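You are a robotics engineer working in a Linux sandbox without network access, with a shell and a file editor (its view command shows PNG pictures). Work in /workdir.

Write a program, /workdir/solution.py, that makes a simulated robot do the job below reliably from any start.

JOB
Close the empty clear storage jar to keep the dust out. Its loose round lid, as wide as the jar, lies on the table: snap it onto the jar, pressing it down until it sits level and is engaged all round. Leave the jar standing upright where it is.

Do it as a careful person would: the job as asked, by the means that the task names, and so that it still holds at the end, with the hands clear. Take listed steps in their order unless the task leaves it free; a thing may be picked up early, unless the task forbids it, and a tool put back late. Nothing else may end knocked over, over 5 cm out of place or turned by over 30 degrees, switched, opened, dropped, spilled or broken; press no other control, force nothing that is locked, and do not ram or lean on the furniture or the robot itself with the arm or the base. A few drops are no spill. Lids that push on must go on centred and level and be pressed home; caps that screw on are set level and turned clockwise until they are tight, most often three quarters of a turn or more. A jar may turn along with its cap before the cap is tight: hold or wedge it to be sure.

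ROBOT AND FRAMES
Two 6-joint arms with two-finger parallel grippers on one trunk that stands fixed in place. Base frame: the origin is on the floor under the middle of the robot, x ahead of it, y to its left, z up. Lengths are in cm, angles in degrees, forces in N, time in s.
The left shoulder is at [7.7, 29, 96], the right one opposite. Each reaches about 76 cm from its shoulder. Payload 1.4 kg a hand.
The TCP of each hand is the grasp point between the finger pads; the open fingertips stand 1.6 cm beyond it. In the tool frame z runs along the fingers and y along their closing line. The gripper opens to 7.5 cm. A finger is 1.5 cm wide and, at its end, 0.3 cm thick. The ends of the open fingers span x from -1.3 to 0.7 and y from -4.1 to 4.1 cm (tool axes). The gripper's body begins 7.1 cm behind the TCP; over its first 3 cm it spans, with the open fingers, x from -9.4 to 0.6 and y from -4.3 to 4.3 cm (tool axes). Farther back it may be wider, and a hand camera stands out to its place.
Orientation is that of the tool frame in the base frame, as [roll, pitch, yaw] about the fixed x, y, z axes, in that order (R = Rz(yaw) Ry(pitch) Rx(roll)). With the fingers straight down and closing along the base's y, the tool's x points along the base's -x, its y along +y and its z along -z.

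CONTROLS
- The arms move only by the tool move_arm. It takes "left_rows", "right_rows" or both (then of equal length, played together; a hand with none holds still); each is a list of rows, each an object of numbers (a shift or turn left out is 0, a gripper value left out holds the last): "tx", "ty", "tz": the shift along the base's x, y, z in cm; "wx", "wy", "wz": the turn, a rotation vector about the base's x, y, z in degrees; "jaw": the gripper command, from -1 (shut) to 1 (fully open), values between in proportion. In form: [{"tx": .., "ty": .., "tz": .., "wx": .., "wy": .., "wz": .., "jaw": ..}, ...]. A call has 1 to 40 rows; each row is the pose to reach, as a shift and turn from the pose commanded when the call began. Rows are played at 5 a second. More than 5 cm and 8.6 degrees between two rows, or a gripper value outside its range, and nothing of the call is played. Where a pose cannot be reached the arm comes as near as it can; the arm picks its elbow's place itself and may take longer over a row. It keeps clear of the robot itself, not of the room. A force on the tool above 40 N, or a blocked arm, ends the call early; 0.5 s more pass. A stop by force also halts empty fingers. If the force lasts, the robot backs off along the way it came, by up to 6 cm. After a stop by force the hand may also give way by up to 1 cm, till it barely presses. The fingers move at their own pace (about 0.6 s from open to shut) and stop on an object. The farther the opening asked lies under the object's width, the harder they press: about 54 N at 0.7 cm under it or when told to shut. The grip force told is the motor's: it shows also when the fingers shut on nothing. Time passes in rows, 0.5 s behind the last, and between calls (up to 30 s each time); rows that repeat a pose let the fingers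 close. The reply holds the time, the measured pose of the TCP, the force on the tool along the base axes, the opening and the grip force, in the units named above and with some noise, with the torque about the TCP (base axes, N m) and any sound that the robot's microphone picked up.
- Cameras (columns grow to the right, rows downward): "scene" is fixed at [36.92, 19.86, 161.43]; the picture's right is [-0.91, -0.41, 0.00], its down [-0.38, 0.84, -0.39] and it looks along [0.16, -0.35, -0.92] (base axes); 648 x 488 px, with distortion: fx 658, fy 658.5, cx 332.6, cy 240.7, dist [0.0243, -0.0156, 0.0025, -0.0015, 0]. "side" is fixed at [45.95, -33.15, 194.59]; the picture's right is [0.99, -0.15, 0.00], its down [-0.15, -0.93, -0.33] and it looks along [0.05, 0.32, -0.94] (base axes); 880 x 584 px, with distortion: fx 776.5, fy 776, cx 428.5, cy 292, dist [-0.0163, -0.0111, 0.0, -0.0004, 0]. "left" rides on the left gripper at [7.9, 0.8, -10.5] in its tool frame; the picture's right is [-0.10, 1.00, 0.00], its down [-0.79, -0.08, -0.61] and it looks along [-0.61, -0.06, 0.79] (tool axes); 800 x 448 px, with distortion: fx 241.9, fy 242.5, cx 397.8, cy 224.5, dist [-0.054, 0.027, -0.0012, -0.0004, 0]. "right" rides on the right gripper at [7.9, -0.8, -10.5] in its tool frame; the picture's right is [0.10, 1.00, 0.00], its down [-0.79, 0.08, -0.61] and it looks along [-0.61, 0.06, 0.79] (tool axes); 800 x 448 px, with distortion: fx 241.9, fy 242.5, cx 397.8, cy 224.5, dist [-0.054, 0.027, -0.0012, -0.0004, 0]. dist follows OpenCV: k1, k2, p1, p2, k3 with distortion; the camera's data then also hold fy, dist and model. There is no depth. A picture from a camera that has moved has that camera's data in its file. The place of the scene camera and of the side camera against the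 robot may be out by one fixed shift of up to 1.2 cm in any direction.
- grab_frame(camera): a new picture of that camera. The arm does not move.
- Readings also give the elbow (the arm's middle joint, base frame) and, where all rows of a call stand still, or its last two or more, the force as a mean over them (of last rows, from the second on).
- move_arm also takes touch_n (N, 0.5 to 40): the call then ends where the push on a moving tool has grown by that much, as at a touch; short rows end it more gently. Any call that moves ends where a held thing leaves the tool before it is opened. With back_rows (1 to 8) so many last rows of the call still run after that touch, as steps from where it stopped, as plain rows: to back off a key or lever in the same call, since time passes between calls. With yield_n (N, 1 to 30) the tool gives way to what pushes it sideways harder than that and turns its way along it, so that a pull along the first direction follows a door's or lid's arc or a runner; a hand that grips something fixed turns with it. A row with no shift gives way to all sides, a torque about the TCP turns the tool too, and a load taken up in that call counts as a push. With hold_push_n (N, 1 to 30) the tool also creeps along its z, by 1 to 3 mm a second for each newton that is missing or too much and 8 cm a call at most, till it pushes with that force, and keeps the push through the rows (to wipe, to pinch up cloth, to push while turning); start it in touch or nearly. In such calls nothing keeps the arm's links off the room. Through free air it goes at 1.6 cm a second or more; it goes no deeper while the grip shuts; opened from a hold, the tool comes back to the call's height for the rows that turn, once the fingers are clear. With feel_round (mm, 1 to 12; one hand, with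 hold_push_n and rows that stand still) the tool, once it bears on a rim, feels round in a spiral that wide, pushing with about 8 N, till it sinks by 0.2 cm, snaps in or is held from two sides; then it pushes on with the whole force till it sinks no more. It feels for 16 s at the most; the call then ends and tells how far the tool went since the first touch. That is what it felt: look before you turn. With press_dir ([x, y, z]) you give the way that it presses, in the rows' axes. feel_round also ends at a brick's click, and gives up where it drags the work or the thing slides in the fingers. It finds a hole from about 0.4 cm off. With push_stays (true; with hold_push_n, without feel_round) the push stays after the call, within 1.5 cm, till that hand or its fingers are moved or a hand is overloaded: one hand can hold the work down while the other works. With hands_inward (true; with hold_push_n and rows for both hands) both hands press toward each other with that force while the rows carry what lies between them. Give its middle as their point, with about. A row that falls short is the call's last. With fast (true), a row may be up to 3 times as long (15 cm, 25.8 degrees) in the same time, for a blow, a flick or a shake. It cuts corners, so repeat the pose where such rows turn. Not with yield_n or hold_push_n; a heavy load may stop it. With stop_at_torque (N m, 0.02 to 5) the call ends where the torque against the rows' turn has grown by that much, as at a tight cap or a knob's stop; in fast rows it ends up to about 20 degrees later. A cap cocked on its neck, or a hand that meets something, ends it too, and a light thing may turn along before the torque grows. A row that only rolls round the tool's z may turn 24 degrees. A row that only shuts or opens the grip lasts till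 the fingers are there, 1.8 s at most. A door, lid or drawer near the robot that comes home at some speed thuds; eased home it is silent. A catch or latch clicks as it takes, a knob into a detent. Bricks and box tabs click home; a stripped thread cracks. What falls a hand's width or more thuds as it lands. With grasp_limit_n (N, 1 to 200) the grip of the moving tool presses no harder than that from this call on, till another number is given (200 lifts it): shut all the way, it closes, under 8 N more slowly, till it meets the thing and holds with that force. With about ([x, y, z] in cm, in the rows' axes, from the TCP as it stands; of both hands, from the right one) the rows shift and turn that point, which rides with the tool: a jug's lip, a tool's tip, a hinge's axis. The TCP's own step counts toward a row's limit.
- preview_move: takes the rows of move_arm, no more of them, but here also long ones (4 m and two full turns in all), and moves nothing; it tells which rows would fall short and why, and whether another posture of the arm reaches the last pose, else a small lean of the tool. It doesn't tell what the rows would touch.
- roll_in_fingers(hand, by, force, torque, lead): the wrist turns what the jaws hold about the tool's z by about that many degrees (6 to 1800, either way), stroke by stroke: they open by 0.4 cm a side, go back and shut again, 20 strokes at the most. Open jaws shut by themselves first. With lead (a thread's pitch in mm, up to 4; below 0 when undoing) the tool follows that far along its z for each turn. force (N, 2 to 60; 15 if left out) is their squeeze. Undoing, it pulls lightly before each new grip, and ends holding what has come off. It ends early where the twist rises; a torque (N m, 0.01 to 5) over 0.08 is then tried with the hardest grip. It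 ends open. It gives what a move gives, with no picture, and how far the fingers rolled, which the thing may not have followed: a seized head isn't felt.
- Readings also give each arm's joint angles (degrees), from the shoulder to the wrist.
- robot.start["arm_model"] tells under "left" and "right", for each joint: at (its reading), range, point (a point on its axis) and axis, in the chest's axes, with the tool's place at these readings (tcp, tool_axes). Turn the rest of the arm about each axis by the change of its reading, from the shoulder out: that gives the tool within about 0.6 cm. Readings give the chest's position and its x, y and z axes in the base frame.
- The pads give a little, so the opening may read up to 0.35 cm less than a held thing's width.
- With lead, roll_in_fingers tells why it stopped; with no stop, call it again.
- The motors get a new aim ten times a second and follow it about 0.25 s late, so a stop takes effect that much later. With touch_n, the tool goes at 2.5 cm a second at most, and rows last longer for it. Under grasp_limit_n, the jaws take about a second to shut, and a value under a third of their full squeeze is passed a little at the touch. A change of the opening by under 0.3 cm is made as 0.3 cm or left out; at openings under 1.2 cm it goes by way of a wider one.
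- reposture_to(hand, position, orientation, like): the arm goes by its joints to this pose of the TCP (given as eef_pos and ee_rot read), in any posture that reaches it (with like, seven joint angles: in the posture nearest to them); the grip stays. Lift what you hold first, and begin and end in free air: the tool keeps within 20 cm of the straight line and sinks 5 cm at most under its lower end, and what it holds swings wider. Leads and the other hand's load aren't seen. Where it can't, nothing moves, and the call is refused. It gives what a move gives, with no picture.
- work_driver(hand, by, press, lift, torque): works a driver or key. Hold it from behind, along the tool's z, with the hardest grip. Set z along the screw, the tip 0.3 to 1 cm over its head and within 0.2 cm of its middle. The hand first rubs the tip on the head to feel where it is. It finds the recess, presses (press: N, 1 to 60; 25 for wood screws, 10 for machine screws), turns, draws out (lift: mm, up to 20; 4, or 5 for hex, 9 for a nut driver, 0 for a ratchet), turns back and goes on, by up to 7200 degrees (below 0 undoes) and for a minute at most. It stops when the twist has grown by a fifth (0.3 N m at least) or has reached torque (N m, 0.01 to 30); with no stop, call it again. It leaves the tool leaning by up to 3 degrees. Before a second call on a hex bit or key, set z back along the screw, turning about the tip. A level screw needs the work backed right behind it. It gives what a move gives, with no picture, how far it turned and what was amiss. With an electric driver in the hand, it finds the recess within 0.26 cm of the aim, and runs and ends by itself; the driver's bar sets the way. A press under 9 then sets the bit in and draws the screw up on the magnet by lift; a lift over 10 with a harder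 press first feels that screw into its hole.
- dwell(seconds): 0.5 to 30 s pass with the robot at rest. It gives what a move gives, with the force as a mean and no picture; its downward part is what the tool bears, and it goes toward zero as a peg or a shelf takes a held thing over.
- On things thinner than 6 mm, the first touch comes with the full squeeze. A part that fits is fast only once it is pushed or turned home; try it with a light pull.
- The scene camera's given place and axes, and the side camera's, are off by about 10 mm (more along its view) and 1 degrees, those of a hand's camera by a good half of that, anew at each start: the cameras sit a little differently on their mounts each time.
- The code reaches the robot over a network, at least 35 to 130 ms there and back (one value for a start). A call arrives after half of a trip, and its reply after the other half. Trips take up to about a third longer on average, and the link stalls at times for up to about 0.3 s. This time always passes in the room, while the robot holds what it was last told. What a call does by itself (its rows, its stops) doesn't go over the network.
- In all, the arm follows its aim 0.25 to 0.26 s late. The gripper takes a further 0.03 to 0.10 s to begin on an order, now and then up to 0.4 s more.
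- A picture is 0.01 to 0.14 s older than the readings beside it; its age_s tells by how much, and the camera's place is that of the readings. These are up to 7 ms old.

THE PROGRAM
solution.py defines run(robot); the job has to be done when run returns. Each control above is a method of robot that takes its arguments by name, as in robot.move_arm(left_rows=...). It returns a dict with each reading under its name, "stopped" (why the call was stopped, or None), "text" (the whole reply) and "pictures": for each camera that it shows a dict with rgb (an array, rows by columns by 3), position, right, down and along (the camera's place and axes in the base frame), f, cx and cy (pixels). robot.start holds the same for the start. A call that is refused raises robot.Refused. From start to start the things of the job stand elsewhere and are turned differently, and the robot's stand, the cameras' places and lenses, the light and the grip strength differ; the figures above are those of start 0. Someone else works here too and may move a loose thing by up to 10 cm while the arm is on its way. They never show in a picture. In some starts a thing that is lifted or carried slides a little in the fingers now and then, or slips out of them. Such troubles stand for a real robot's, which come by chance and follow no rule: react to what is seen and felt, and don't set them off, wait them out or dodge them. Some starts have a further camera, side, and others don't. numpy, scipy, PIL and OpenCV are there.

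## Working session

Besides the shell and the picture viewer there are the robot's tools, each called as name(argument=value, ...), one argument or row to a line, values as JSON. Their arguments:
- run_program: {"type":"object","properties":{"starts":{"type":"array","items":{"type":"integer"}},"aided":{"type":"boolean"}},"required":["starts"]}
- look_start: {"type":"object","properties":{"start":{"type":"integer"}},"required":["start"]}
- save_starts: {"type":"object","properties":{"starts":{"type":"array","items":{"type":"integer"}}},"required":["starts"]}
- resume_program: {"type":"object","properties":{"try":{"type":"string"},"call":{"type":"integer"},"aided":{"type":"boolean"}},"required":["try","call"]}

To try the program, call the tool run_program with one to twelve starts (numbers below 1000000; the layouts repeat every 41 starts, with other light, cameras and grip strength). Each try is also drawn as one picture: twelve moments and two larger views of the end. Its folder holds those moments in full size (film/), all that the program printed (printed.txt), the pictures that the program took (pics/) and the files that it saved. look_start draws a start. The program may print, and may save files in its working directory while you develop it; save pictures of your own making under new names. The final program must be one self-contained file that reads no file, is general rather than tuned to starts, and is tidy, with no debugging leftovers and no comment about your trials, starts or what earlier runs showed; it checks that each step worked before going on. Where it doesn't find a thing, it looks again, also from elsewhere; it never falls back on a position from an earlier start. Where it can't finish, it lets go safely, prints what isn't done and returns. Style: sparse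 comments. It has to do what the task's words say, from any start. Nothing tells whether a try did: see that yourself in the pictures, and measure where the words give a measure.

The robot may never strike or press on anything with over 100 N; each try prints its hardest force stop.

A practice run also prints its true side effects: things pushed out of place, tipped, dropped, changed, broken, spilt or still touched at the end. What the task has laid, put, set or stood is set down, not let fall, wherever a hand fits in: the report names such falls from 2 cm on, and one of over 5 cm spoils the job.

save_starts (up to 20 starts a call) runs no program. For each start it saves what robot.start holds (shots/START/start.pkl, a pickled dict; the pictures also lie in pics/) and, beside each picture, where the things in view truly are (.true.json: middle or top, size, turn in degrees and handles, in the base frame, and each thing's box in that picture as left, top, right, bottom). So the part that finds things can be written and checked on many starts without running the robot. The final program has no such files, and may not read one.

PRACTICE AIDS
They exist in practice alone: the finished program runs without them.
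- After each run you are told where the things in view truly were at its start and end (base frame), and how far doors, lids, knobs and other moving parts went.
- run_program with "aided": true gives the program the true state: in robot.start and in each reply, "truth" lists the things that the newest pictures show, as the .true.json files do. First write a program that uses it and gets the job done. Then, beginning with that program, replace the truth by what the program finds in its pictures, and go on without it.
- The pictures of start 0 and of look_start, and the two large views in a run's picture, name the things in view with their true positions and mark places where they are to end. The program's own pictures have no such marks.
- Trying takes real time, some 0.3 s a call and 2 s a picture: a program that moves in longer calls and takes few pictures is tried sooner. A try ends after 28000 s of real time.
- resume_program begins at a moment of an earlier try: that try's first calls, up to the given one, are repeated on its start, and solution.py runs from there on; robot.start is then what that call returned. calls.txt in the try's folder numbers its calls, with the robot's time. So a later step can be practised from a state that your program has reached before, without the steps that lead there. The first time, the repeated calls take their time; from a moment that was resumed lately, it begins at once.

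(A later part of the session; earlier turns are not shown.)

run_program(
  starts=[30,33,31,16,7,39,36,21],
  aided=true,
)

```text
start 30: the program ran to its end; ended at 76 s after 50 calls; force stops 0; side effects: none; picture: runs/023_start30/film.png
truly, at the start (base frame, cm): glass storage jar middle [53.9, 13.5, 79.7], turned -13.0 degrees; lid middle [59.0, -5.0, 74.9], turned -90.0 degrees
truly, at the end (base frame, cm): glass storage jar middle [54.0, 13.6, 79.7], turned -13.0 degrees; lid middle [54.0, 13.6, 85.8], turned -75.0 degrees
truly, parts that move: temperature dial turns from 0 (shut) to 270 (open) degrees: 0 at the start, 0 to 0 on the way, 0 at the end
The lid is snapped on and sits level.
[42] inspect [0.52 0.39 0.29] [-4.63 -2.58] 0.96
[44] HEARD snap
[49] inspect [-0.02 -0.09  0.03] [0.32 0.04] 1.00

start 33: the program ran to its end; ended at 100 s after 65 calls; force stops 0; side effects: none; picture: runs/023_start33/film.png
truly, at the start (base frame, cm): glass storage jar middle [75.1, 6.1, 79.7], turned 22.0 degrees; lid middle [64.0, -10.0, 74.9], turned -90.0 degrees
truly, at the end (base frame, cm): glass storage jar middle [75.3, 6.0, 79.7], turned 21.0 degrees
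truly, parts that move: temperature dial turns from 0 (shut) to 270 (open) degrees: 0 at the start, 0 to 0 on the way, 0 at the end; meter range dial turns from 0 (shut) to 180 (open) degrees: 0 at the start, 0 to 0 on the way, 0 at the end
The lid is snapped on and sits level.
[57] inspect [0.36 0.04 0.13] [-0.74  0.74] 0.84
[60] HEARD snap
[64] inspect [-0.03  0.1   0.21] [-0.28  0.96] 0.82

start 31: the program ran to its end; ended at 62 s after 42 calls; force stops 0; side effects: none; picture: runs/023_start31/film.png
truly, at the start (base frame, cm): glass storage jar middle [73.1, -3.5, 79.7], turned 75.0 degrees
truly, at the end (base frame, cm): glass storage jar middle [73.1, -3.5, 79.7], turned 75.0 degrees
truly, parts that move: meter range dial turns from 0 (shut) to 180 (open) degrees: 0 at the start, 0 to 0 on the way, 0 at the end; temperature dial turns from 0 (shut) to 270 (open) degrees: 0 at the start, 0 to 0 on the way, 0 at the end
The lid is snapped on and sits level.
[34] inspect [-0.26 -0.03  0.18] [-1.3  -0.66] 0.88
[37] HEARD snap
[41] inspect [0.01 0.14 0.19] [-1.62 -0.41] 0.87

start 16: the program ran to its end; ended at 254 s after 184 calls; force stops 0; side effects: none; picture: runs/023_start16/film.png
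truly, at the start (base frame, cm): glass storage jar middle [72.0, 10.0, 79.7], turned -3.0 degrees; lid middle [59.0, -5.0, 74.9], turned -90.0 degrees
truly, at the end (base frame, cm): glass storage jar middle [72.2, 9.9, 79.7], turned -3.0 degrees
truly, parts that move: temperature dial turns from 0 (shut) to 270 (open) degrees: 0 at the start, 0 to 0 on the way, 0 at the end; meter range dial turns from 0 (shut) to 180 (open) degrees: 0 at the start, 0 to 0 on the way, 0 at the end
Setback: the jar is no longer where it was.
Setback: the jar is no longer where it was.
Setback: the jar is no longer where it was.
Setback: the jar is no longer where it was.
Setback: the jar is no longer where it was.
Setback: the jar is no longer where it was.
The lid is snapped on and sits level.
[176] inspect [ 0.17 -0.08  0.01] [-0.67 -0.12] 0.80
[180] HEARD snap
[183] inspect [-0.1  -0.05 -0.16] [-0.41 -0.23] 0.77

start 7: the program ran to its end; ended at 109 s after 81 calls; force stops 1, the hardest at 40 N; side effects: none; picture: runs/023_start7/film.png
truly, at the start (base frame, cm): glass storage jar middle [57.5, 11.2, 79.7], turned -164.0 degrees; lid middle [64.0, -10.0, 74.9], turned -90.0 degrees
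truly, at the end (base frame, cm): glass storage jar middle [58.2, 11.7, 79.7], turned -165.0 degrees; lid middle [58.3, 11.7, 85.8], turned -69.0 degrees
truly, parts that move: temperature dial turns from 0 (shut) to 270 (open) degrees: 0 at the start, 0 to 0 on the way, 0 at the end; soldering station switch turns from 0 (shut) to 24 (open) degrees: -0 at the start, -0 to -0 on the way, -0 at the end
Setback: the lid lay askew.
Setback: the right arm was stopped: stopped in row 4 (right hand): the force on the tool passed its limit at 40 N (the readings are from after the stop); the commanded pose is now the measured one.
The lid is snapped on and sits level.
[33] inspect [0.92 0.62 0.22] [ -8.88 -10.28] 0.91
[69] inspect [0.65 0.04 0.04] [-0.   -0.03] 0.93
[72] HEARD snap
[72] STOPPED stopped in row 4 (right hand): the force on the tool passed its limit at 40 N (the readings are from after the stop); the commanded pose 
[80] inspect [0.53 0.36 0.25] [-0.07  0.1 ] 0.97

start 39: the program ran to its end; ended at 231 s after 179 calls; force stops 0; side effects: none; picture: runs/023_start39/film.png
truly, at the start (base frame, cm): glass storage jar middle [68.6, 3.6, 79.7], turned 21.0 degrees; lid middle [64.0, -10.0, 74.9], turned -90.0 degrees
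truly, at the end (base frame, cm): glass storage jar middle [68.6, 3.6, 79.7], turned 21.0 degrees
truly, parts that move: temperature dial turns from 0 (shut) to 270 (open) degrees: 0 at the start, 0 to 0 on the way, 0 at the end; meter range dial turns from 0 (shut) to 180 (open) degrees: 0 at the start, 0 to 0 on the way, 0 at the end
Setback: the jar is no longer where it was.
Setback: the jar is no longer where it was.
Setback: the jar is no longer where it was.
Setback: the jar is no longer where it was.
The lid is snapped on and sits level.
[171] inspect [ 0.04  0.3  -0.28] [ 1.05 -0.75] 0.83
[175] HEARD snap
[178] inspect [ 0.05  0.02 -0.26] [ 0.99 -0.74] 0.80

start 36: the program ran to its end; ended at 98 s after 63 calls; force stops 0; side effects: none; picture: runs/023_start36/film.png
truly, at the start (base frame, cm): glass storage jar middle [73.0, 22.1, 79.7], turned -84.0 degrees; lid middle [64.0, -5.0, 74.9], turned -90.0 degrees
truly, at the end (base frame, cm): glass storage jar middle [73.2, 22.1, 79.7], turned -84.0 degrees
truly, parts that move: temperature dial turns from 0 (shut) to 270 (open) degrees: 0 at the start, 0 to 0 on the way, 0 at the end; volume shaft turns from 0 (shut) to 300 (open) degrees: 0 at the start, 0 to 0 on the way, 0 at the end
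The lid is snapped on and sits level.
[55] inspect [ 0.7  -0.3  -0.47] [ 1.3  -0.96] 0.92
[57] HEARD snap
[62] inspect [ 0.05 -0.01 -0.43] [ 0.91 -0.92] 0.90

start 21: the program ran to its end; ended at 95 s after 64 calls; force stops 0; side effects: none; picture: runs/023_start21/film.png
truly, at the start (base frame, cm): glass storage jar middle [60.6, 15.8, 79.7], turned -34.0 degrees; lid middle [59.0, -15.0, 74.9], turned -90.0 degrees
truly, at the end (base frame, cm): glass storage jar middle [60.7, 15.7, 79.7], turned -34.0 degrees; lid middle [60.7, 15.7, 85.7], turned -60.0 degrees
truly, parts that move: temperature dial turns from 0 (shut) to 270 (open) degrees: 0 at the start, 0 to 0 on the way, 0 at the end; volume shaft turns from 0 (shut) to 300 (open) degrees: 0 at the start, 0 to 0 on the way, 0 at the end
The lid is snapped on and sits level.
[56] inspect [ 0.42 -0.   -0.22] [0.84 0.05] 0.87
[60] HEARD snap
[63] inspect [-0.01  0.1  -0.31] [ 0.8  -0.04] 0.93
```

```bash
cd /workdir && for s in 7 30 16 39; do echo == $s; grep -v "see_lid\|  lid \|  jar \|calib\|width\|jar from" runs/023_start$s/notes.txt | cut -c1-150 | head -$((s==7?60:26)) | tail -n +4; done
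```

```text
== 7
[15] held [-0.18 -0.01  0.48] [-0.73  0.01 -0.68] 0.71
[18] held [-0.08  0.    0.39] [-0.72 -0.   -0.69] 0.76
[18] find_jar [57.5  12.5  75.71] 0.72 [57.92 12.67 87.21] 8.30
[20] held [-0.11  0.03  0.45] [-0.72 -0.01 -0.7 ] 0.69
[20] see_jar [57.54 12.96 87.21] 7.90
[20]    check err [-0.26  0.15  0.2 ] tilt 0.39 1 lean 45.79
[22] held [-0.12  0.02  0.4 ] [-0.73 -0.01 -0.69] 0.75
[22] see_jar [56.92 12.72 87.21] 4.50
[22]    check err [-0.13 -0.04  0.81] tilt 16.57 16 lean 63.31
[27] held [-0.14  0.02  0.41] [-0.74 -0.01 -0.68] 0.81
[27] see_jar [57.01 12.6  87.21] 4.50
[27]    check err [-0.14 -0.06  0.79] tilt 16.76 17 lean 64.13
[29]    T held lid-rim [0.1  0.1  0.85] tilt 20 jar [57.6, 11.3, 79.8] 1
[33] inspect [0.92 0.62 0.22] [ -8.88 -10.28] 0.91
[33]    T  lid-rim [0.2  0.3  0.65] tilt 14 jar [57.7, 11.3, 79.7] 0
[35] take off [-0.22  0.    0.57] 0.89 lean 47.00
[38] at grasp [ 0.09  0.01 -0.17] lean 47.00 skew [ 1.    5.47 -0.85]
[41] held [ 0.15 -0.01  0.62] [-0.54 -0.06 -0.84] 0.80
[41] SETBACK the lid lay askew
[48] held [0.13 0.   0.66] [-0.53 -0.06 -0.84] 0.85
[48] find_jar [57.63 12.32 75.66] 0.44 [58.08 12.73 87.16] 4.50
[50] held [0.21 0.01 0.63] [-0.54 -0.04 -0.84] 0.84
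[50] find_jar [61.73  8.62 75.66] 0.22 [61.73  8.62 87.16] 0.00
[52] held [0.23 0.01 0.64] [-0.54 -0.05 -0.84] 0.73
[52] find_jar [57.63 12.52 75.66] 0.50 [57.81 12.71 87.16] 3.40
[54] held [0.2  0.01 0.62] [-0.53 -0.05 -0.84] 0.87
[54] see_jar [57.92 12.91 87.16] 10.00
[54]    check err [-0.07  0.19  0.05] tilt 6.17 5 lean 38.58
[56] held [ 0.18 -0.01  0.63] [-0.54 -0.05 -0.84] 0.88
[56] see_jar [57.61 12.85 87.16] 6.70
[56]    check err [-0.04  0.08  0.5 ] tilt 16.88 16 lean 49.50
[61] held [ 0.18 -0.01  0.65] [-0.54 -0.05 -0.84] 0.80
[61] see_jar [57.53 12.96 87.16] 6.50
[61]    check err [-0.15  0.04  0.38] tilt 17.81 17 lean 50.47
[63] held [ 0.19 -0.    0.61] [-0.54 -0.05 -0.84] 0.81
[63] see_jar [57.42 12.95 87.16] 6.30
[63]    check err [-0.03  0.09  0.44] tilt 17.88 18 lean 50.69
[65]    T held lid-rim [-0.2  -0.3   1.25] tilt 18 jar [57.9, 11.4, 79.7] 0
[69] inspect [0.65 0.04 0.04] [-0.   -0.03] 0.93
[69]    T  lid-rim [0.   0.   0.35] tilt 0 jar [57.9, 11.4, 79.7] 0
[72] HEARD snap
[72] STOPPED stopped in row 4 (right hand): the force on the tool passed its limit at 40 N (the readings are from after the stop); the commanded pose 
[72] SETBACK the right arm was stopped: stopped in row 4 (right hand): the force on the tool passed its limit at 40 N (the readings are from after the
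[80] inspect [0.53 0.36 0.25] [-0.07  0.1 ] 0.97
[80]    T  lid-rim [0.1  0.   0.35] tilt 0 jar [58.2, 11.7, 79.7] 0
== 30
[16] held [-0.02  0.02  0.33] [-0.72  0.   -0.69] 0.65
[19] held [-0.02  0.01  0.35] [-0.72 -0.   -0.69] 0.82
[19] find_jar [53.4  13.95 75.04] 0.83 [54.01 14.56 86.54] 6.60
[21] held [-0.04 -0.    0.38] [-0.72 -0.   -0.69] 0.80
[21] see_jar [53.92 14.62 86.54] 7.40
[21]    check err [-0.33  0.05  0.12] tilt 0.19 1 lean 45.89
[23] held [-0.04 -0.    0.38] [-0.72 -0.01 -0.69] 0.75
[23] see_jar [53.68 14.16 86.54] 4.80
[23]    check err [-0.05 -0.01  0.55] tilt 16.68 16 lean 63.10
[28] held [-0.03 -0.    0.36] [-0.73 -0.01 -0.69] 0.74
[28] see_jar [53.54 14.28 86.54] 4.60
[28]    check err [-0.09 -0.02  0.43] tilt 17.20 17 lean 63.73
[32] held [-0.01 -0.01  0.34] [-0.72 -0.   -0.69] 0.74
[32] see_jar [53.56 14.22 86.54] 4.70
[32]    check err [-0.05 -0.03  0.51] tilt 17.70 17 lean 64.04
[36] held [-0.04 -0.    0.38] [-0.72 -0.01 -0.69] 0.76
[36] see_jar [53.54 14.21 86.54] 4.90
[36]    check err [ 0.04 -0.01  0.46] tilt 17.38 17 lean 63.75
[38]    T held lid-rim [ 0.1  -0.1   1.25] tilt 18 jar [54.0, 13.6, 79.7] 0
[42] inspect [0.52 0.39 0.29] [-4.63 -2.58] 0.96
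[42]    T  lid-rim [0.1  0.   0.65] tilt 6 jar [54.0, 13.6, 79.7] 0
[44] HEARD snap
[45] press [ 0.12 -0.02  0.45] 14
== 16
[16] held [ 0.12 -0.01  0.46] [-0.72  0.02 -0.69] 0.79
[19] held [ 0.07 -0.04  0.44] [-0.73  0.01 -0.68] 0.85
[19] find_jar [71.95  9.35 74.01] 0.53 [73.18  8.99 85.51] 3.80
[21] held [ 0.06 -0.05  0.45] [-0.73  0.01 -0.68] 0.90
[21] see_jar [72.49  9.51 85.51] 3.80
[21]    check err [ 0.03  0.11 -0.01] tilt 3.84 4 lean 50.80
[23] held [ 0.14 -0.04  0.42] [-0.72  0.01 -0.69] 0.85
[23] see_jar [72.49  9.51 85.51] 0.00
[23]    check err [ 0.13  0.13 -0.05] tilt 18.87 18 lean 64.86
[28] held [ 0.13 -0.03  0.43] [-0.72  0.01 -0.69] 0.87
[28] see_jar [72.7   9.57 85.51] 0.60
[28]    check err [-0.04  0.04  0.01] tilt 17.46 17 lean 63.45
[28] SETBACK the jar is no longer where it was
[35] held [ 0.08 -0.05  0.44] [-0.73  0.01 -0.68] 0.87
[35] find_jar [71.88  9.29 74.01] 0.57 [72.81  8.98 85.51] 3.60
[37] held [ 0.09 -0.05  0.42] [-0.73  0.   -0.68] 0.80
[37] see_jar [72.42  9.35 85.51] 4.40
[37]    check err [ 0.02  0.12 -0.03] tilt 2.88 3 lean 49.79
[39] held [ 0.13 -0.04  0.43] [-0.72  0.01 -0.69] 0.83
[39] see_jar [72.42  9.35 85.51] 0.00
[39]    check err [ 0.18  0.29 -0.09] tilt 18.56 18 lean 64.58
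[44] held [ 0.15 -0.03  0.4 ] [-0.72  0.01 -0.69] 0.85
[44] see_jar [72.65  9.36 85.51] 0.40
== 39
[17] held [0.05 0.04 0.22] [-0.59 -0.   -0.81] 0.73
[19] held [0.07 0.04 0.2 ] [-0.58 -0.   -0.81] 0.69
[20] set down [0.16 0.09 0.04]
[35] at grasp [ 0.03  0.08 -0.02] lean 50.50 skew [-3.65 -2.39  3.01]
[38] held [ 0.1  -0.06  0.43] [-0.74 -0.01 -0.67] 0.62
[41] held [ 0.   -0.11  0.44] [-0.76 -0.   -0.65] 0.74
[41] find_jar [69.35  5.   73.44] 0.57 [70.49  4.46 84.94] 7.40
[43] held [ 0.08 -0.06  0.34] [-0.76  0.   -0.65] 0.84
[43] see_jar [69.59  3.62 84.94] 6.00
[43]    check err [-0.28 -0.23 -0.3 ] tilt 1.43 1 lean 51.08
[45] held [ 0.12 -0.04  0.28] [-0.76  0.01 -0.65] 0.71
[45] see_jar [69.93  3.17 84.94] 0.50
[45]    check err [-0.64  0.3  -0.27] tilt 18.00 17 lean 67.66
[50] held [ 0.11 -0.05  0.32] [-0.76  0.01 -0.65] 0.76
[50] see_jar [69.58  3.15 84.94] 0.60
[50]    check err [-0.27  0.24 -0.27] tilt 17.88 17 lean 67.22
[50] SETBACK the jar is no longer where it was
[57] held [ 0.14 -0.03  0.29] [-0.77 -0.   -0.64] 0.78
[57] find_jar [69.49  4.76 73.44] 0.61 [70.28  4.32 84.94] 7.50
[59] held [ 0.07 -0.07  0.38] [-0.76 -0.   -0.65] 0.76
[59] see_jar [69.51  3.73 84.94] 5.00
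[59]    check err [-0.13 -0.17 -0.21] tilt 1.44 1 lean 51.23
[61] held [ 0.13 -0.04  0.29] [-0.76  0.01 -0.65] 0.78
```

```bash
cd /workdir && cat part1.py
```

```text
"""Snap the loose lid onto the storage jar. Lengths in cm, angles in degrees."""
import contextlib
import re

import cv2
import numpy as np
from scipy.ndimage import gaussian_filter, gaussian_filter1d, map_coordinates, minimum_filter1d
from scipy.optimize import least_squares
from scipy.spatial.transform import Rotation as Rot

TABLE = 74.0
RADIUS = 3.5
JAR_HEIGHT = 11.5
DISC, PLUG, PLUG_RADIUS = 1.03, 0.75, 3.2
UP = np.array([0.0, 0.0, 1.0])
WORKSPACE = np.array([66.0, 5.0, TABLE])
WOOD = 0.085
WALL_EDGE = RADIUS + 0.045  # where the wall's blurred edge shows


def unit(v):
    return v / np.linalg.norm(v, axis=-1, keepdims=True)


def turn(vector):
    return Rot.from_rotvec(vector, degrees=True).as_matrix()


def turn_of(matrix):
    return Rot.from_matrix(matrix).as_rotvec(degrees=True)


def angle(a, b):
    return np.degrees(np.arccos(np.clip(a @ b, -1, 1)))


def apart(a, b):
    return np.linalg.norm((np.asarray(a) - b)[..., :2], axis=-1)


def basis(normal):
    first = unit(np.cross(normal, [0.31, 0.95, 0.02]))
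    return np.c_[first, np.cross(normal, first), normal]


def radial(a):
    return np.stack([np.cos(a), np.sin(a), np.zeros_like(a)], -1)


def grid(middle, half, step):
    x, y = (np.arange(-h, h + step / 2, step) for h in np.broadcast_to(half, 2))
    return middle + np.stack(np.meshgrid(x, y, [0.0], indexing="ij"), -1).reshape(-1, 3)


def sample(image, uv):
    return map_coordinates(image, [uv[..., 1], uv[..., 0]], order=1, mode="nearest")


def slopes(image, uv, across, offsets, half_length=2):
    """The image's slope along lines across an outline, each averaged over a short piece of the outline."""
    line = uv[:, None] + offsets[:, None] * across[:, None]
    along = (across[:, ::-1] * [1, -1])[:, None]
    profiles = np.mean([sample(image, line + k * along) for k in range(-half_length, half_length + 1)], 0)
    return gaussian_filter1d(profiles, 3.0, order=1) / (offsets[1] - offsets[0])


def peaks(profiles, offsets):
    i = np.clip(profiles.argmax(1), 1, len(offsets) - 2)
    a, b, c = (profiles[np.arange(len(i)), i + k] for k in (-1, 0, 1))
    shift = np.clip(0.5 * (a - c) / np.minimum(a - 2 * b + c, -1e-6), -1, 1)
    return offsets[i] + shift * (offsets[1] - offsets[0]), b


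class View:
    """A picture with its camera."""

    def __init__(self, picture):
        self.rgb = picture["rgb"].astype(np.float32)
        self.grey = self.rgb.mean(2)
        self.K = np.array([[picture["f"], 0, picture["cx"]],
                           [0, picture.get("fy", picture["f"]), picture["cy"]], [0, 0, 1.0]])
        self.dist = np.array(picture.get("dist", np.zeros(5)), float)
        self.pos = np.array(picture["position"], float)
        self.axes = Rot.from_matrix(np.c_[picture["right"], picture["down"], picture["along"]]).as_matrix()
        self.table = self.table_colour()
        balanced = self.rgb * (self.table.mean() / self.table)
        self.yellow = balanced @ np.array([-0.7, 1.7, -1], np.float32)
        self.wood = cv2.GaussianBlur(self.yellow / (self.grey + 20), (0, 0), 1.0)
        self.relative = cv2.GaussianBlur(self.rgb, (0, 0), 1.0) / self.table
        self.bare = ((self.relative.min(2) > 0.5) & (np.ptp(self.relative, axis=2) < 0.18)).astype(np.float32)

    def table_colour(self):
        points = grid(WORKSPACE + [6, 0, 0], (16, 28), 1.0)
        uv = self.project(points)
        uv = uv[self.inside(uv) & ((points - self.pos) @ self.axes[:, 2] > 3)].astype(int)
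        colours = self.rgb[uv[:, 1], uv[:, 0]] if len(uv) > 50 else self.rgb[::8, ::8].reshape(-1, 3)
        neutral = np.ptp(colours, axis=1) < 0.25 * colours.max(1)
        colours = colours[neutral] if neutral.sum() > 20 else colours
        darkest = colours.min(1)
        low, high = np.percentile(darkest, [70, 92])
        return np.median(colours[(darkest >= low) & (darkest <= high)], 0) + 1

    def project(self, points):
        q = (np.asarray(points) - self.pos) @ self.axes
        depth = np.maximum(q[..., 2], 1e-3)
        x, y = q[..., 0] / depth, q[..., 1] / depth
        k1, k2, p1, p2, k3 = self.dist
        r2 = np.minimum(x * x + y * y, 6)
        gain = 1 + r2 * (k1 + r2 * (k2 + r2 * k3))
        u = x * gain + 2 * p1 * x * y + p2 * (r2 + 2 * x * x)
        v = y * gain + p1 * (r2 + 2 * y * y) + 2 * p2 * x * y
        return np.stack([self.K[0, 0] * u + self.K[0, 2], self.K[1, 1] * v + self.K[1, 2]], -1)

    def rays(self, uv):
        uv = np.array(uv, float).reshape(-1, 1, 2)
        flat = cv2.undistortPointsIter(uv, self.K, self.dist, None, None, (3, 30, 1e-9)).reshape(-1, 2)
        return unit(np.c_[flat, np.ones(len(flat))]) @ self.axes.T

    def inside(self, uv, border=3):
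        size = np.array(self.grey.shape[::-1])
        return ((uv >= border) & (uv <= size - 1 - border)).all(-1)

    def edges(self, points, tangents, outward):
        """Pixels of outline points and the outline's normals there."""
        uv = self.project(points)
        along = unit(self.project(points + 0.01 * tangents) - uv + 1e-9)
        normal = np.stack([along[..., 1], -along[..., 0]], -1)
        side = ((self.project(points + 0.01 * outward) - uv) * normal).sum(-1, keepdims=True)
        return uv, normal * np.sign(side)


def lid_outline(eye):
    """Edges of the lid's wooden disc in its own frame: points, tangents, outward ways, and which lie within the wood."""
    bevel = 0.06
    ring = radial(np.linspace(0, 2 * np.pi, 120, endpoint=False))
    tangent = np.cross(UP, ring)
    parts = []
    for height, sign in ((-bevel, 1), (bevel - DISC, -1)):
        points = ring * (RADIUS - bevel) + UP * height
        out = unit(np.cross(tangent, eye - points))
        out *= np.sign(out[:, 2:] * sign)
        seen = (out * ring).sum(1) > 0 if sign > 0 else ring @ eye > RADIUS
        parts.append(((points + bevel * out)[seen], tangent[seen], out[seen], np.zeros(seen.sum(), bool)))
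    if unit(eye)[2] > 0.3:
        seen = ring @ eye > RADIUS + 0.15 * np.linalg.norm(eye)
        points = ring[seen] * (RADIUS - 0.02) - 0.02 * UP
        parts.append((points, tangent[seen], 0 * points - UP, np.ones(seen.sum(), bool)))
    spread = np.arccos(min(1, RADIUS / np.hypot(*eye[:2])))
    heights = np.linspace(0.2 - DISC, -0.2, 8)[:, None]
    for out in radial(np.arctan2(eye[1], eye[0]) + np.array([-spread, spread])):
        parts.append((out * RADIUS + UP * heights, UP + 0 * heights, out + 0 * heights, np.zeros(8, bool)))
    return [np.concatenate(part) for part in zip(*parts)]


def fit_lid(view, top, normal, widths=(), tilt_spread=10.0):
    """Middle of the lid's top face, its normal, and the share of its outline that was found.
    The outline is drawn to the wood's border within each of the widths (px), then to the nearest edges."""
    expected, share = normal, 0.0
    for width in (*widths, 3, 2.5, 2):
        B = basis(normal)
        points, tangents, outward, inner = lid_outline((view.pos - top) @ B)
        uv, across = view.edges(top + points @ B.T, tangents @ B.T, outward @ B.T)
        offsets = np.arange(-width - 3, width + 3.01, 0.25)
        if width > 3:
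            wood = sample(view.wood, uv[:, None] + offsets[:, None] * across[:, None])
            level = max(WOOD, 0.5 * np.percentile(wood[:, :12], 60))
            shift = offsets[np.clip(wood - level, -0.07, 0.05).cumsum(1).argmax(1)]
            ok = ~inner
        else:
            paler, darker = (-slopes(image, uv, across, offsets) for image in (view.yellow, view.grey))
            outer = paler + np.minimum(0.4 * np.abs(darker), 1.5 * np.maximum(paler, 0))
            shift, strength = peaks(np.where(inner[:, None], darker, outer)[:, 12:-12], offsets[12:-12])
            ok = strength > 1.5
        ok &= (np.abs(shift) < width - 0.2) & view.inside(uv)
        if ok.sum() < 20:
            return top, normal, 0.0
        found = (uv + shift[:, None] * across)[ok]

        def errors(x):
            moved = Rot.from_rotvec(B[:, :2] @ x[3:]).as_matrix() @ B
            off = ((view.project(top + x[:3] + points[ok] @ moved.T) - found) * across[ok]).sum(1)
            return np.r_[off, (moved[:, 2] - expected) / np.radians(tilt_spread)]

        x = least_squares(errors, np.zeros(5), loss="cauchy", f_scale=max(0.4, width / 5), max_nfev=30).x
        gap = max(2, 0.17 * view.K[0, 0] / np.linalg.norm(top - view.pos))
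        within, beyond = (sample(view.wood, found + k * gap * across[ok]) for k in (-1, 1))
        share = ((inner[ok] | (beyond < 0.8 * within)) & (np.abs(errors(x)[:-3]) < 0.9)).sum() / len(points)
        top, normal = top + x[:3], Rot.from_rotvec(B[:, :2] @ x[3:]).apply(normal)
    return top, normal, share


def follow_lid(view, top, normal):
    """The best fit of a lid that is expected about there."""
    return max((fit_lid(view, top, normal, widths) for widths in ((), (6, 4), (14, 9, 5))), key=lambda fit: fit[2])


def jar_outline(eye, feet, count=14):
    """Edges of upright jars at these feet: points, tangents and the ways to their brighter sides.
    In equal parts: the two sides, the far rim, the near rim, the bottom."""
    to_eye = eye - feet
    facing = np.arctan2(to_eye[:, 1], to_eye[:, 0])[:, None]
    spread = np.arccos(np.minimum(0.99, RADIUS / np.hypot(to_eye[:, 0], to_eye[:, 1])))[:, None]
    t = np.linspace(-1, 1, count)
    one = np.ones(count)
    angles = np.hstack([facing - spread * one, facing + spread * one, facing + np.pi + 0.9 * (np.pi - spread) * t,
                        facing + 0.8 * spread * t, facing + 0.8 * spread * t])
    wall = JAR_HEIGHT * (0.52 + 0.45 * t)
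    heights = np.r_[wall, wall, JAR_HEIGHT * one, JAR_HEIGHT * one, 0.15 * one]
    radii = RADIUS - np.repeat([0, 0, 0.05, 0.1, 0.15], count)
    part = np.repeat(np.arange(5), count)[:, None]
    out = radial(angles)
    points = feet[:, None] + out * radii[:, None] + UP * heights[:, None]
    return points, np.where(part < 2, UP, np.cross(UP, out)), np.where(part == 3, -out, out)


def jar_scores(view, feet, blur):
    """How well the picture's gradients follow each jar's outline, per part (0 to 1)."""
    image = cv2.GaussianBlur(np.log(view.grey + 12), (0, 0), blur)
    gx, gy = (cv2.Sobel(image, cv2.CV_32F, *d, ksize=1) / 2 for d in ((1, 0), (0, 1)))
    uv, across = view.edges(*jar_outline(view.pos, feet))
    at = (uv + 0.5 * blur * across).astype(np.float32)
    gx, gy = (cv2.remap(g, at, None, cv2.INTER_LINEAR) for g in (gx, gy))
    along = gx * across[..., 0] + gy * across[..., 1]
    sideways = gx * across[..., 1] - gy * across[..., 0]
    agree = along / np.sqrt(along ** 2 + 9 * sideways ** 2 + (0.005 / blur) ** 2)
    agree = np.where(np.abs(along) * blur < 0.09, agree, 0.3 * agree)
    return (agree * view.inside(uv)).reshape(len(feet), 5, -1).mean(2)


def search_jar(view, middle, half):
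    """Best place for the jar's foot within half of middle, and its score."""
    weights = np.array([0.28, 0.28, 0.16, 0.1, 0.18])
    pixel = np.linalg.norm(middle + 6 * UP - view.pos) / view.K[0, 0]
    feet = grid(middle, half, 0.4)
    floor = view.project(feet[:, None] + 2.5 * radial(np.arange(8) * np.pi / 4))
    feet = feet[view.inside(view.project(feet + 6 * UP)) & (sample(view.bare, floor).mean(1) > 0.7)]
    if not len(feet):
        return middle, 0.0
    scores = jar_scores(view, feet, max(1.0, 0.25 / pixel)) @ weights
    best = []
    for _ in range(5):
        foot = feet[scores.argmax()]
        scores[apart(feet, foot) < 1.5] = -1
        near = grid(foot, 0.5, 0.1)
        fine = jar_scores(view, near, max(1.0, 0.12 / pixel)) @ weights
        best.append((near[fine.argmax()], fine.max()))
    return max(best, key=lambda b: b[1])


def wood_blobs(view):
    wood = ((view.wood > WOOD) & (view.relative[..., 0] > np.maximum(0.22, view.relative[..., 1]))).astype(np.uint8)
    count, labels, stats, _ = cv2.connectedComponentsWithStats(cv2.morphologyEx(wood, cv2.MORPH_OPEN, np.ones((3, 3))))
    return [np.argwhere(labels == k)[:, ::-1] for k in range(1, count) if 120 < stats[k, 4] < 40000]


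def search_lid(view, middle, reach, tilt_spread=10.0):
    """The lid that lies within reach of middle and about as high: top, normal and share of its outline."""
    best = (middle, UP, 0.0)
    for blob in wood_blobs(view):
        rays = view.rays(blob[::max(1, len(blob) // 600)])
        way = unit(rays.mean(0))
        width = np.ptp(rays @ unit(np.cross(way, UP)))
        guess = view.pos + way * 2 * RADIUS / width + 0.5 * UP
        slack = 0.15 * np.linalg.norm(guess - view.pos) + 2
        if apart(guess, middle) < reach + slack and abs(guess[2] - middle[2]) < slack:
            widths = np.maximum(width * view.K[0, 0] * np.array([0.14, 0.08, 0.04]), [6, 4, 3.5])
            top, normal, share = fit_lid(view, guess, UP, np.round(widths * 4) / 4, tilt_spread)
            misfit = (view.pos - top) @ normal - (view.pos - middle)[2]
            if share > best[2] and apart(top, middle) < reach and abs(misfit) < slack:
                best = top, normal, share
    return best


def wall_edge(view, rim, side, reach):
    """Rays along one side of the jar, where the glass darkens the table behind it."""
    eye = view.pos - rim
    out = radial(np.arctan2(eye[1], eye[0]) + side * np.arccos(RADIUS / np.hypot(*eye[:2])))
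    heights, offsets = np.arange(-10.5, -0.5, 0.1), np.arange(-reach - 0.7, reach + 0.7, 0.025)
    uv = view.project(rim + heights[:, None, None] * UP + (RADIUS + offsets)[:, None] * out)
    shade = gaussian_filter(np.log(sample(view.grey, uv) + 12), (1.5, 1.5))
    clear = minimum_filter1d((sample(view.bare, uv) > 0.9) & view.inside(uv), 25, origin=-5)
    inner, outer, beyond = (np.roll(shade, -k, 1) for k in (-5, 5, 15))
    evidence = clear * np.clip(np.minimum(outer - inner, 0.15) - np.abs(beyond - outer), -0.05, 1)
    rows, middle = np.arange(len(heights)), np.arange(28, len(offsets) - 28)
    shears = np.round(np.linspace(-1, 1, 9)[:, None] * (heights + 5.5) * 1.3).astype(int)
    sums = np.array([evidence[rows[:, None], middle + shear[:, None]].sum(0) for shear in shears])
    slant, place = np.unravel_index(sums.argmax(), sums.shape)
    line = middle[place] + shears[slant]
    near = np.arange(-5, 6)
    rise = gaussian_filter1d(shade, 1.0, order=1)[rows[:, None], line[:, None] + near]
    good = evidence[rows, line] > 0.03
    at = offsets[line] + 0.025 * peaks(rise, near)[0]
    return unit(heights[:, None] * UP + (RADIUS + at)[:, None] * out - eye)[good]


def fit_jar(view, rim, reach):
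    """Middle of the jar's rim at the given height, and the length of wall found on the poorer side."""
    sides = [wall_edge(view, rim, side, reach) for side in (-1, 1)]
    if min(map(len, sides)) < 5:
        return rim, 0.0
    rays = np.concatenate(sides)

    def errors(x):
        across = unit(np.cross(rays, [x[2], x[3], 1]))
        off = np.abs(across @ (rim + [x[0], x[1], 0] - view.pos)) - WALL_EDGE
        return np.r_[off / 0.1, np.degrees(x[2:]) / 0.7]

    x = least_squares(errors, np.zeros(4), loss="soft_l1").x
    good = np.abs(errors(x)[:-2]) < 0.6
    return rim + [x[0], x[1], 0], 0.1 * min(good[:len(sides[0])].sum(), good[len(sides[0]):].sum())


def fingertips(view, guesses):
    """Pixel of each fingertip; the fingers are dark against the table and point up in the picture."""
    grey = cv2.GaussianBlur(view.grey, (0, 0), 0.5)
    tips = []
    for x, y in guesses.astype(int) - [35, 30]:
        patch = grey[y:y + 75, x:x + 70]
        dark = cv2.resize(patch, None, fx=4, fy=4) < np.percentile(patch, [3, 60]).mean()
        labels = cv2.connectedComponents(cv2.morphologyEx(dark.astype(np.uint8), cv2.MORPH_OPEN, np.ones((5, 5))))[1]
        finger = np.bincount(labels[-1][labels[-1] > 0], minlength=1).argmax()
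        rows, columns = np.nonzero(labels == finger)
        end = rows < rows.min() + 12
        tips.append([x + (columns[end].mean() + 0.5) / 4 - 0.5, y + rows.min() / 4 - 0.5])
    return np.array(tips)
```

```bash
cd /workdir && cat part2.py
```

```text
# Per joint: the command offset that friction swallows (degrees) and the stiffness (N m/rad).
SLACK = np.array([0.22, 0.95, 0.25, 0.25, 0.3, 0.22])
STIFFNESS = np.array([80, 80, 80, 10, 10, 10])
TIP = np.array([0.6, 0.0, 1.55])
OPEN_TIPS = TIP + [[0, -3.85, 0], [0, 3.85, 0]]
ELBOW_RESERVE = 0.8
MOUNT_SPREAD = np.array([0.5, 0.5, 1.2])


class Setback(Exception):
    """A step did not work out."""


def heading(yaw):
    return radial(np.radians(np.asarray(yaw, float)))


def pose(yaw, lean):
    """Fingers down, leaning forward by lean, toward yaw."""
    return turn([0, 0, yaw]) @ turn([0, -lean, 0]) @ np.diag([-1.0, 1, -1])


def swing(a, b):
    """The smallest turn that takes a to b."""
    return turn(unit(np.cross(a, b) + 1e-12) * angle(a, b))


class Arm:
    """One arm. Orientations are those the hand truly has: the reading times self.skew."""

    def __init__(self, robot, side, sounds):
        self.robot, self.side, self.sounds = robot, side, sounds
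        model, chest = robot.start["arm_model"][side], np.array(robot.start["chest position"])
        self.joints = [i for i, (low, high) in enumerate(model["range"]) if high > low]
        self.zero, self.range, axes, points = (np.array(model[k], float)[self.joints]
                                               for k in ("at", "range", "axis", "point"))
        self.axes, self.points = unit(axes), points + chest
        self.zero_tcp = np.array(model["tcp"]) + chest
        self.zero_turn = Rot.from_matrix(np.array(model["tool_axes"]).T).as_matrix()
        self.base = self.points[0]
        self.span = np.linalg.norm(np.diff(self.points[1:4], axis=0), axis=1).sum()
        wrist = self.zero_turn.T @ (self.points[3] - self.zero_tcp)
        self.wrist = np.array([-np.hypot(*wrist[:2]), 0, wrist[2]])
        self.skew = np.eye(3)
        self.height_error = 0.0
        self.calibrated = False
        self.lid = None
        self.read(robot.start)
        self.commanded = self.p, self.R
        view = View(robot.start["pictures"][side])
        self.given_mount = self.mount = self.R.T @ (view.pos - self.p), self.R.T @ view.axes

    @property
    def tool(self):
        return self.R @ self.skew

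    @property
    def grips_lid(self):
        return 6.4 < self.width < 7.3

    def forward(self, q):
        steps = Rot.from_rotvec(self.axes * (q - self.zero)[:, None], degrees=True).as_matrix()
        R, shift, axes, points = np.eye(3), np.zeros(3), [], []
        for step, axis, point in zip(steps, self.axes, self.points):
            axes.append(R @ axis)
            points.append(R @ point + shift)
            shift, R = shift + R @ (point - step @ point), R @ step
        p = R @ self.zero_tcp + shift
        return p, R @ self.zero_turn, np.r_[np.radians(np.cross(axes, p - np.array(points))).T, np.array(axes).T]

    def inverse(self, p, R, q):
        weights = np.array([1, 1, 1, 0.3, 0.3, 0.3])
        low, high = self.range[:, 0] + 1, self.range[:, 1] - 1
        low[2] = 24  # keeps the elbow bent
        for _ in range(60):
            at, turned, J = self.forward(q)
            error, J = weights * np.r_[p - at, turn_of(R @ turned.T)], weights[:, None] * J
            step = np.linalg.solve(J.T @ J + 1e-4 * np.eye(6), J.T @ error)
            if q[2] + step[2] < low[2]:
                J[:, 2] = 0
                step = np.linalg.solve(J.T @ J + 1e-4 * np.eye(6), J.T @ error)
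                step[2] = low[2] - q[2]
            q = np.clip(q + step * min(1, 15 / (np.abs(step).max() + 1e-9)), low, high)
            if np.abs(step).max() < 1e-3:
                break
        return q

    def yaw_to(self, p):
        return np.degrees(np.arctan2(p[1] - self.base[1], p[0] - self.base[0]))

    def least_lean(self, p, aside=0.0):
        """The lean it takes to reach p with the hand turned aside by that angle; inf if none does."""
        leans = np.arange(0, 80, 0.5)
        turns = Rot.from_euler("yz", np.c_[-leans, 0 * leans + aside], degrees=True).as_matrix()
        wrists = turns @ (np.diag([-1.0, 1, -1]) @ self.skew.T @ self.wrist) + [apart(p, self.base), 0, p[2]]
        out = np.hypot(wrists[:, 0], wrists[:, 1]) - apart(self.points[1], self.base)
        fits = np.hypot(out, wrists[:, 2] - self.points[1, 2]) < self.span - ELBOW_RESERVE
        return leans[fits.argmax()] if fits.any() else np.inf

    def reaching(self, p, yaw, lean):
        return pose(yaw, max(lean, min(78, self.least_lean(p, yaw - self.yaw_to(p)))))

    def read(self, reply):
        def value(name):
            return np.array(reply[f"{self.side}_{name}"], float)

        self.p, self.R = value("eef_pos"), Rot.from_euler("xyz", value("ee_rot"), degrees=True).as_matrix()
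        self.q = self.inverse(self.p, self.R, value("joint angles")[self.joints])
        self.width = float(value("grip_width"))

    def listen(self, reply):
        self.sounds.extend(re.findall("snap|pop", str(reply.get("heard"))))

    def play(self, postures, jaw=None, **options):
        for first in range(0, len(postures), 40):
            rows = []
            for q in postures[first:first + 40]:
                p, R, _ = self.forward(q)
                change = np.r_[p - self.commanded[0], turn_of(R @ self.commanded[1].T)]
                rows.append(dict(zip(("tx", "ty", "tz", "wx", "wy", "wz"), map(float, change))))
                if jaw is not None:
                    rows[-1]["jaw"] = jaw
            reply = self.robot.move_arm(**{self.side + "_rows": rows}, **options)
            self.read(reply)
            self.listen(reply)
            if reply["stopped"]:
                self.commanded = self.p, self.R
                raise Setback(f"the {self.side} arm was stopped: {reply['stopped']}")
            self.commanded = p, R

    def follow(self, waypoints, step=3.0, jaw=None):
        """Through (position, orientation) pairs, each joint led by its slack."""
        p, R, q, postures = self.p, self.R, self.q, []
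        for goal, orientation in waypoints:
            shift, twist = goal - p, turn_of(orientation @ self.skew.T @ R.T)
            count = int(max(1, np.ceil(np.linalg.norm(shift) / step), np.ceil(np.linalg.norm(twist) / 2 / step)))
            for t in np.arange(1, count + 1) / count:
                ahead = self.inverse(p + shift * t, turn(twist * t) @ R, q)
                postures.append(ahead + SLACK * np.clip((ahead - q) * count / 0.15, -1, 1))
                q = ahead
            p, R = goal, turn(twist) @ R
        self.play(postures + [postures[-1], q], jaw)

    def move(self, p, orientation=None, **options):
        self.follow([(np.asarray(p, float), self.tool if orientation is None else orientation)], **options)

    def settle(self, p, orientation, tolerance=0.1, tries=3):
        weights = np.array([1, 1, 1, 0.05, 0.05, 0.05])
        damping = np.diag([0.02, 0.12, 0.02, 0.02, 0.02, 0.02]) ** 2
        for _ in range(tries):
            error = np.r_[p - self.p, turn_of(orientation @ self.tool.T)]
            if np.linalg.norm(error[:3]) < tolerance and np.linalg.norm(error[3:]) < 1.5:
                return
            J = weights[:, None] * self.forward(self.q)[2]
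            step = np.linalg.solve(J.T @ J + damping, J.T @ (weights * error))
            led = self.q + step + SLACK * np.clip(step / 0.12, -1, 1)
            self.play([led, led, self.q + step])

    def bearing(self, force):
        """The joint offsets that make the shut fingertips push straight down with this force."""
        J = self.forward(self.q)[2]
        lever = np.degrees(J[:3]) + np.cross(J[3:].T, self.tool @ TIP).T
        return np.degrees(-force * lever[2] / 100 / STIFFNESS)

    def grip(self, jaw, force=None):
        self.play([self.q] * (6 if force else 4), jaw, **({"grasp_limit_n": force} if force else {}))

    def look(self):
        reply = self.robot.grab_frame(camera=self.side)
        self.listen(reply)
        view = View(reply["pictures"][self.side])
        self.R = view.axes @ self.given_mount[1].T
        self.p = view.pos - self.R @ self.given_mount[0]
        self.q = self.inverse(self.p, self.R, self.q)
        return self.place_camera(view)

    def place_camera(self, view):
        view.pos, view.axes = self.p + self.tool @ self.mount[0], self.tool @ self.mount[1]
        return view

    def calibrate(self, view):
        """Finds how the camera sits on the hand from where it sees the open fingertips."""
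        place, axes = view.pos, view.axes = self.given_mount
        tips = fingertips(view, view.project(OPEN_TIPS))

        def errors(x):
            view.pos, view.axes = place + axes @ (x[:3] * MOUNT_SPREAD), turn(0.6 * x[3:]) @ axes
            return np.r_[(view.project(OPEN_TIPS) - tips).ravel() / 0.4, x]

        self.calibrated = np.linalg.norm(errors(least_squares(errors, np.zeros(6)).x)) < 4.5
        note('calibrate', self.side, (view.pos - place) @ axes, np.linalg.norm(errors(least_squares(errors, np.zeros(6)).x)))
        if self.calibrated:
            self.mount = view.pos, view.axes
        self.place_camera(view)

    def level(self, view, upward, point):
        """Corrects the hand's orientation so that upward is up; returns where point then lies."""
        correction = swing(upward, UP)
        self.skew = self.R.T @ correction @ self.tool
        self.place_camera(view)
        return self.p + correction @ (point - self.p)
```

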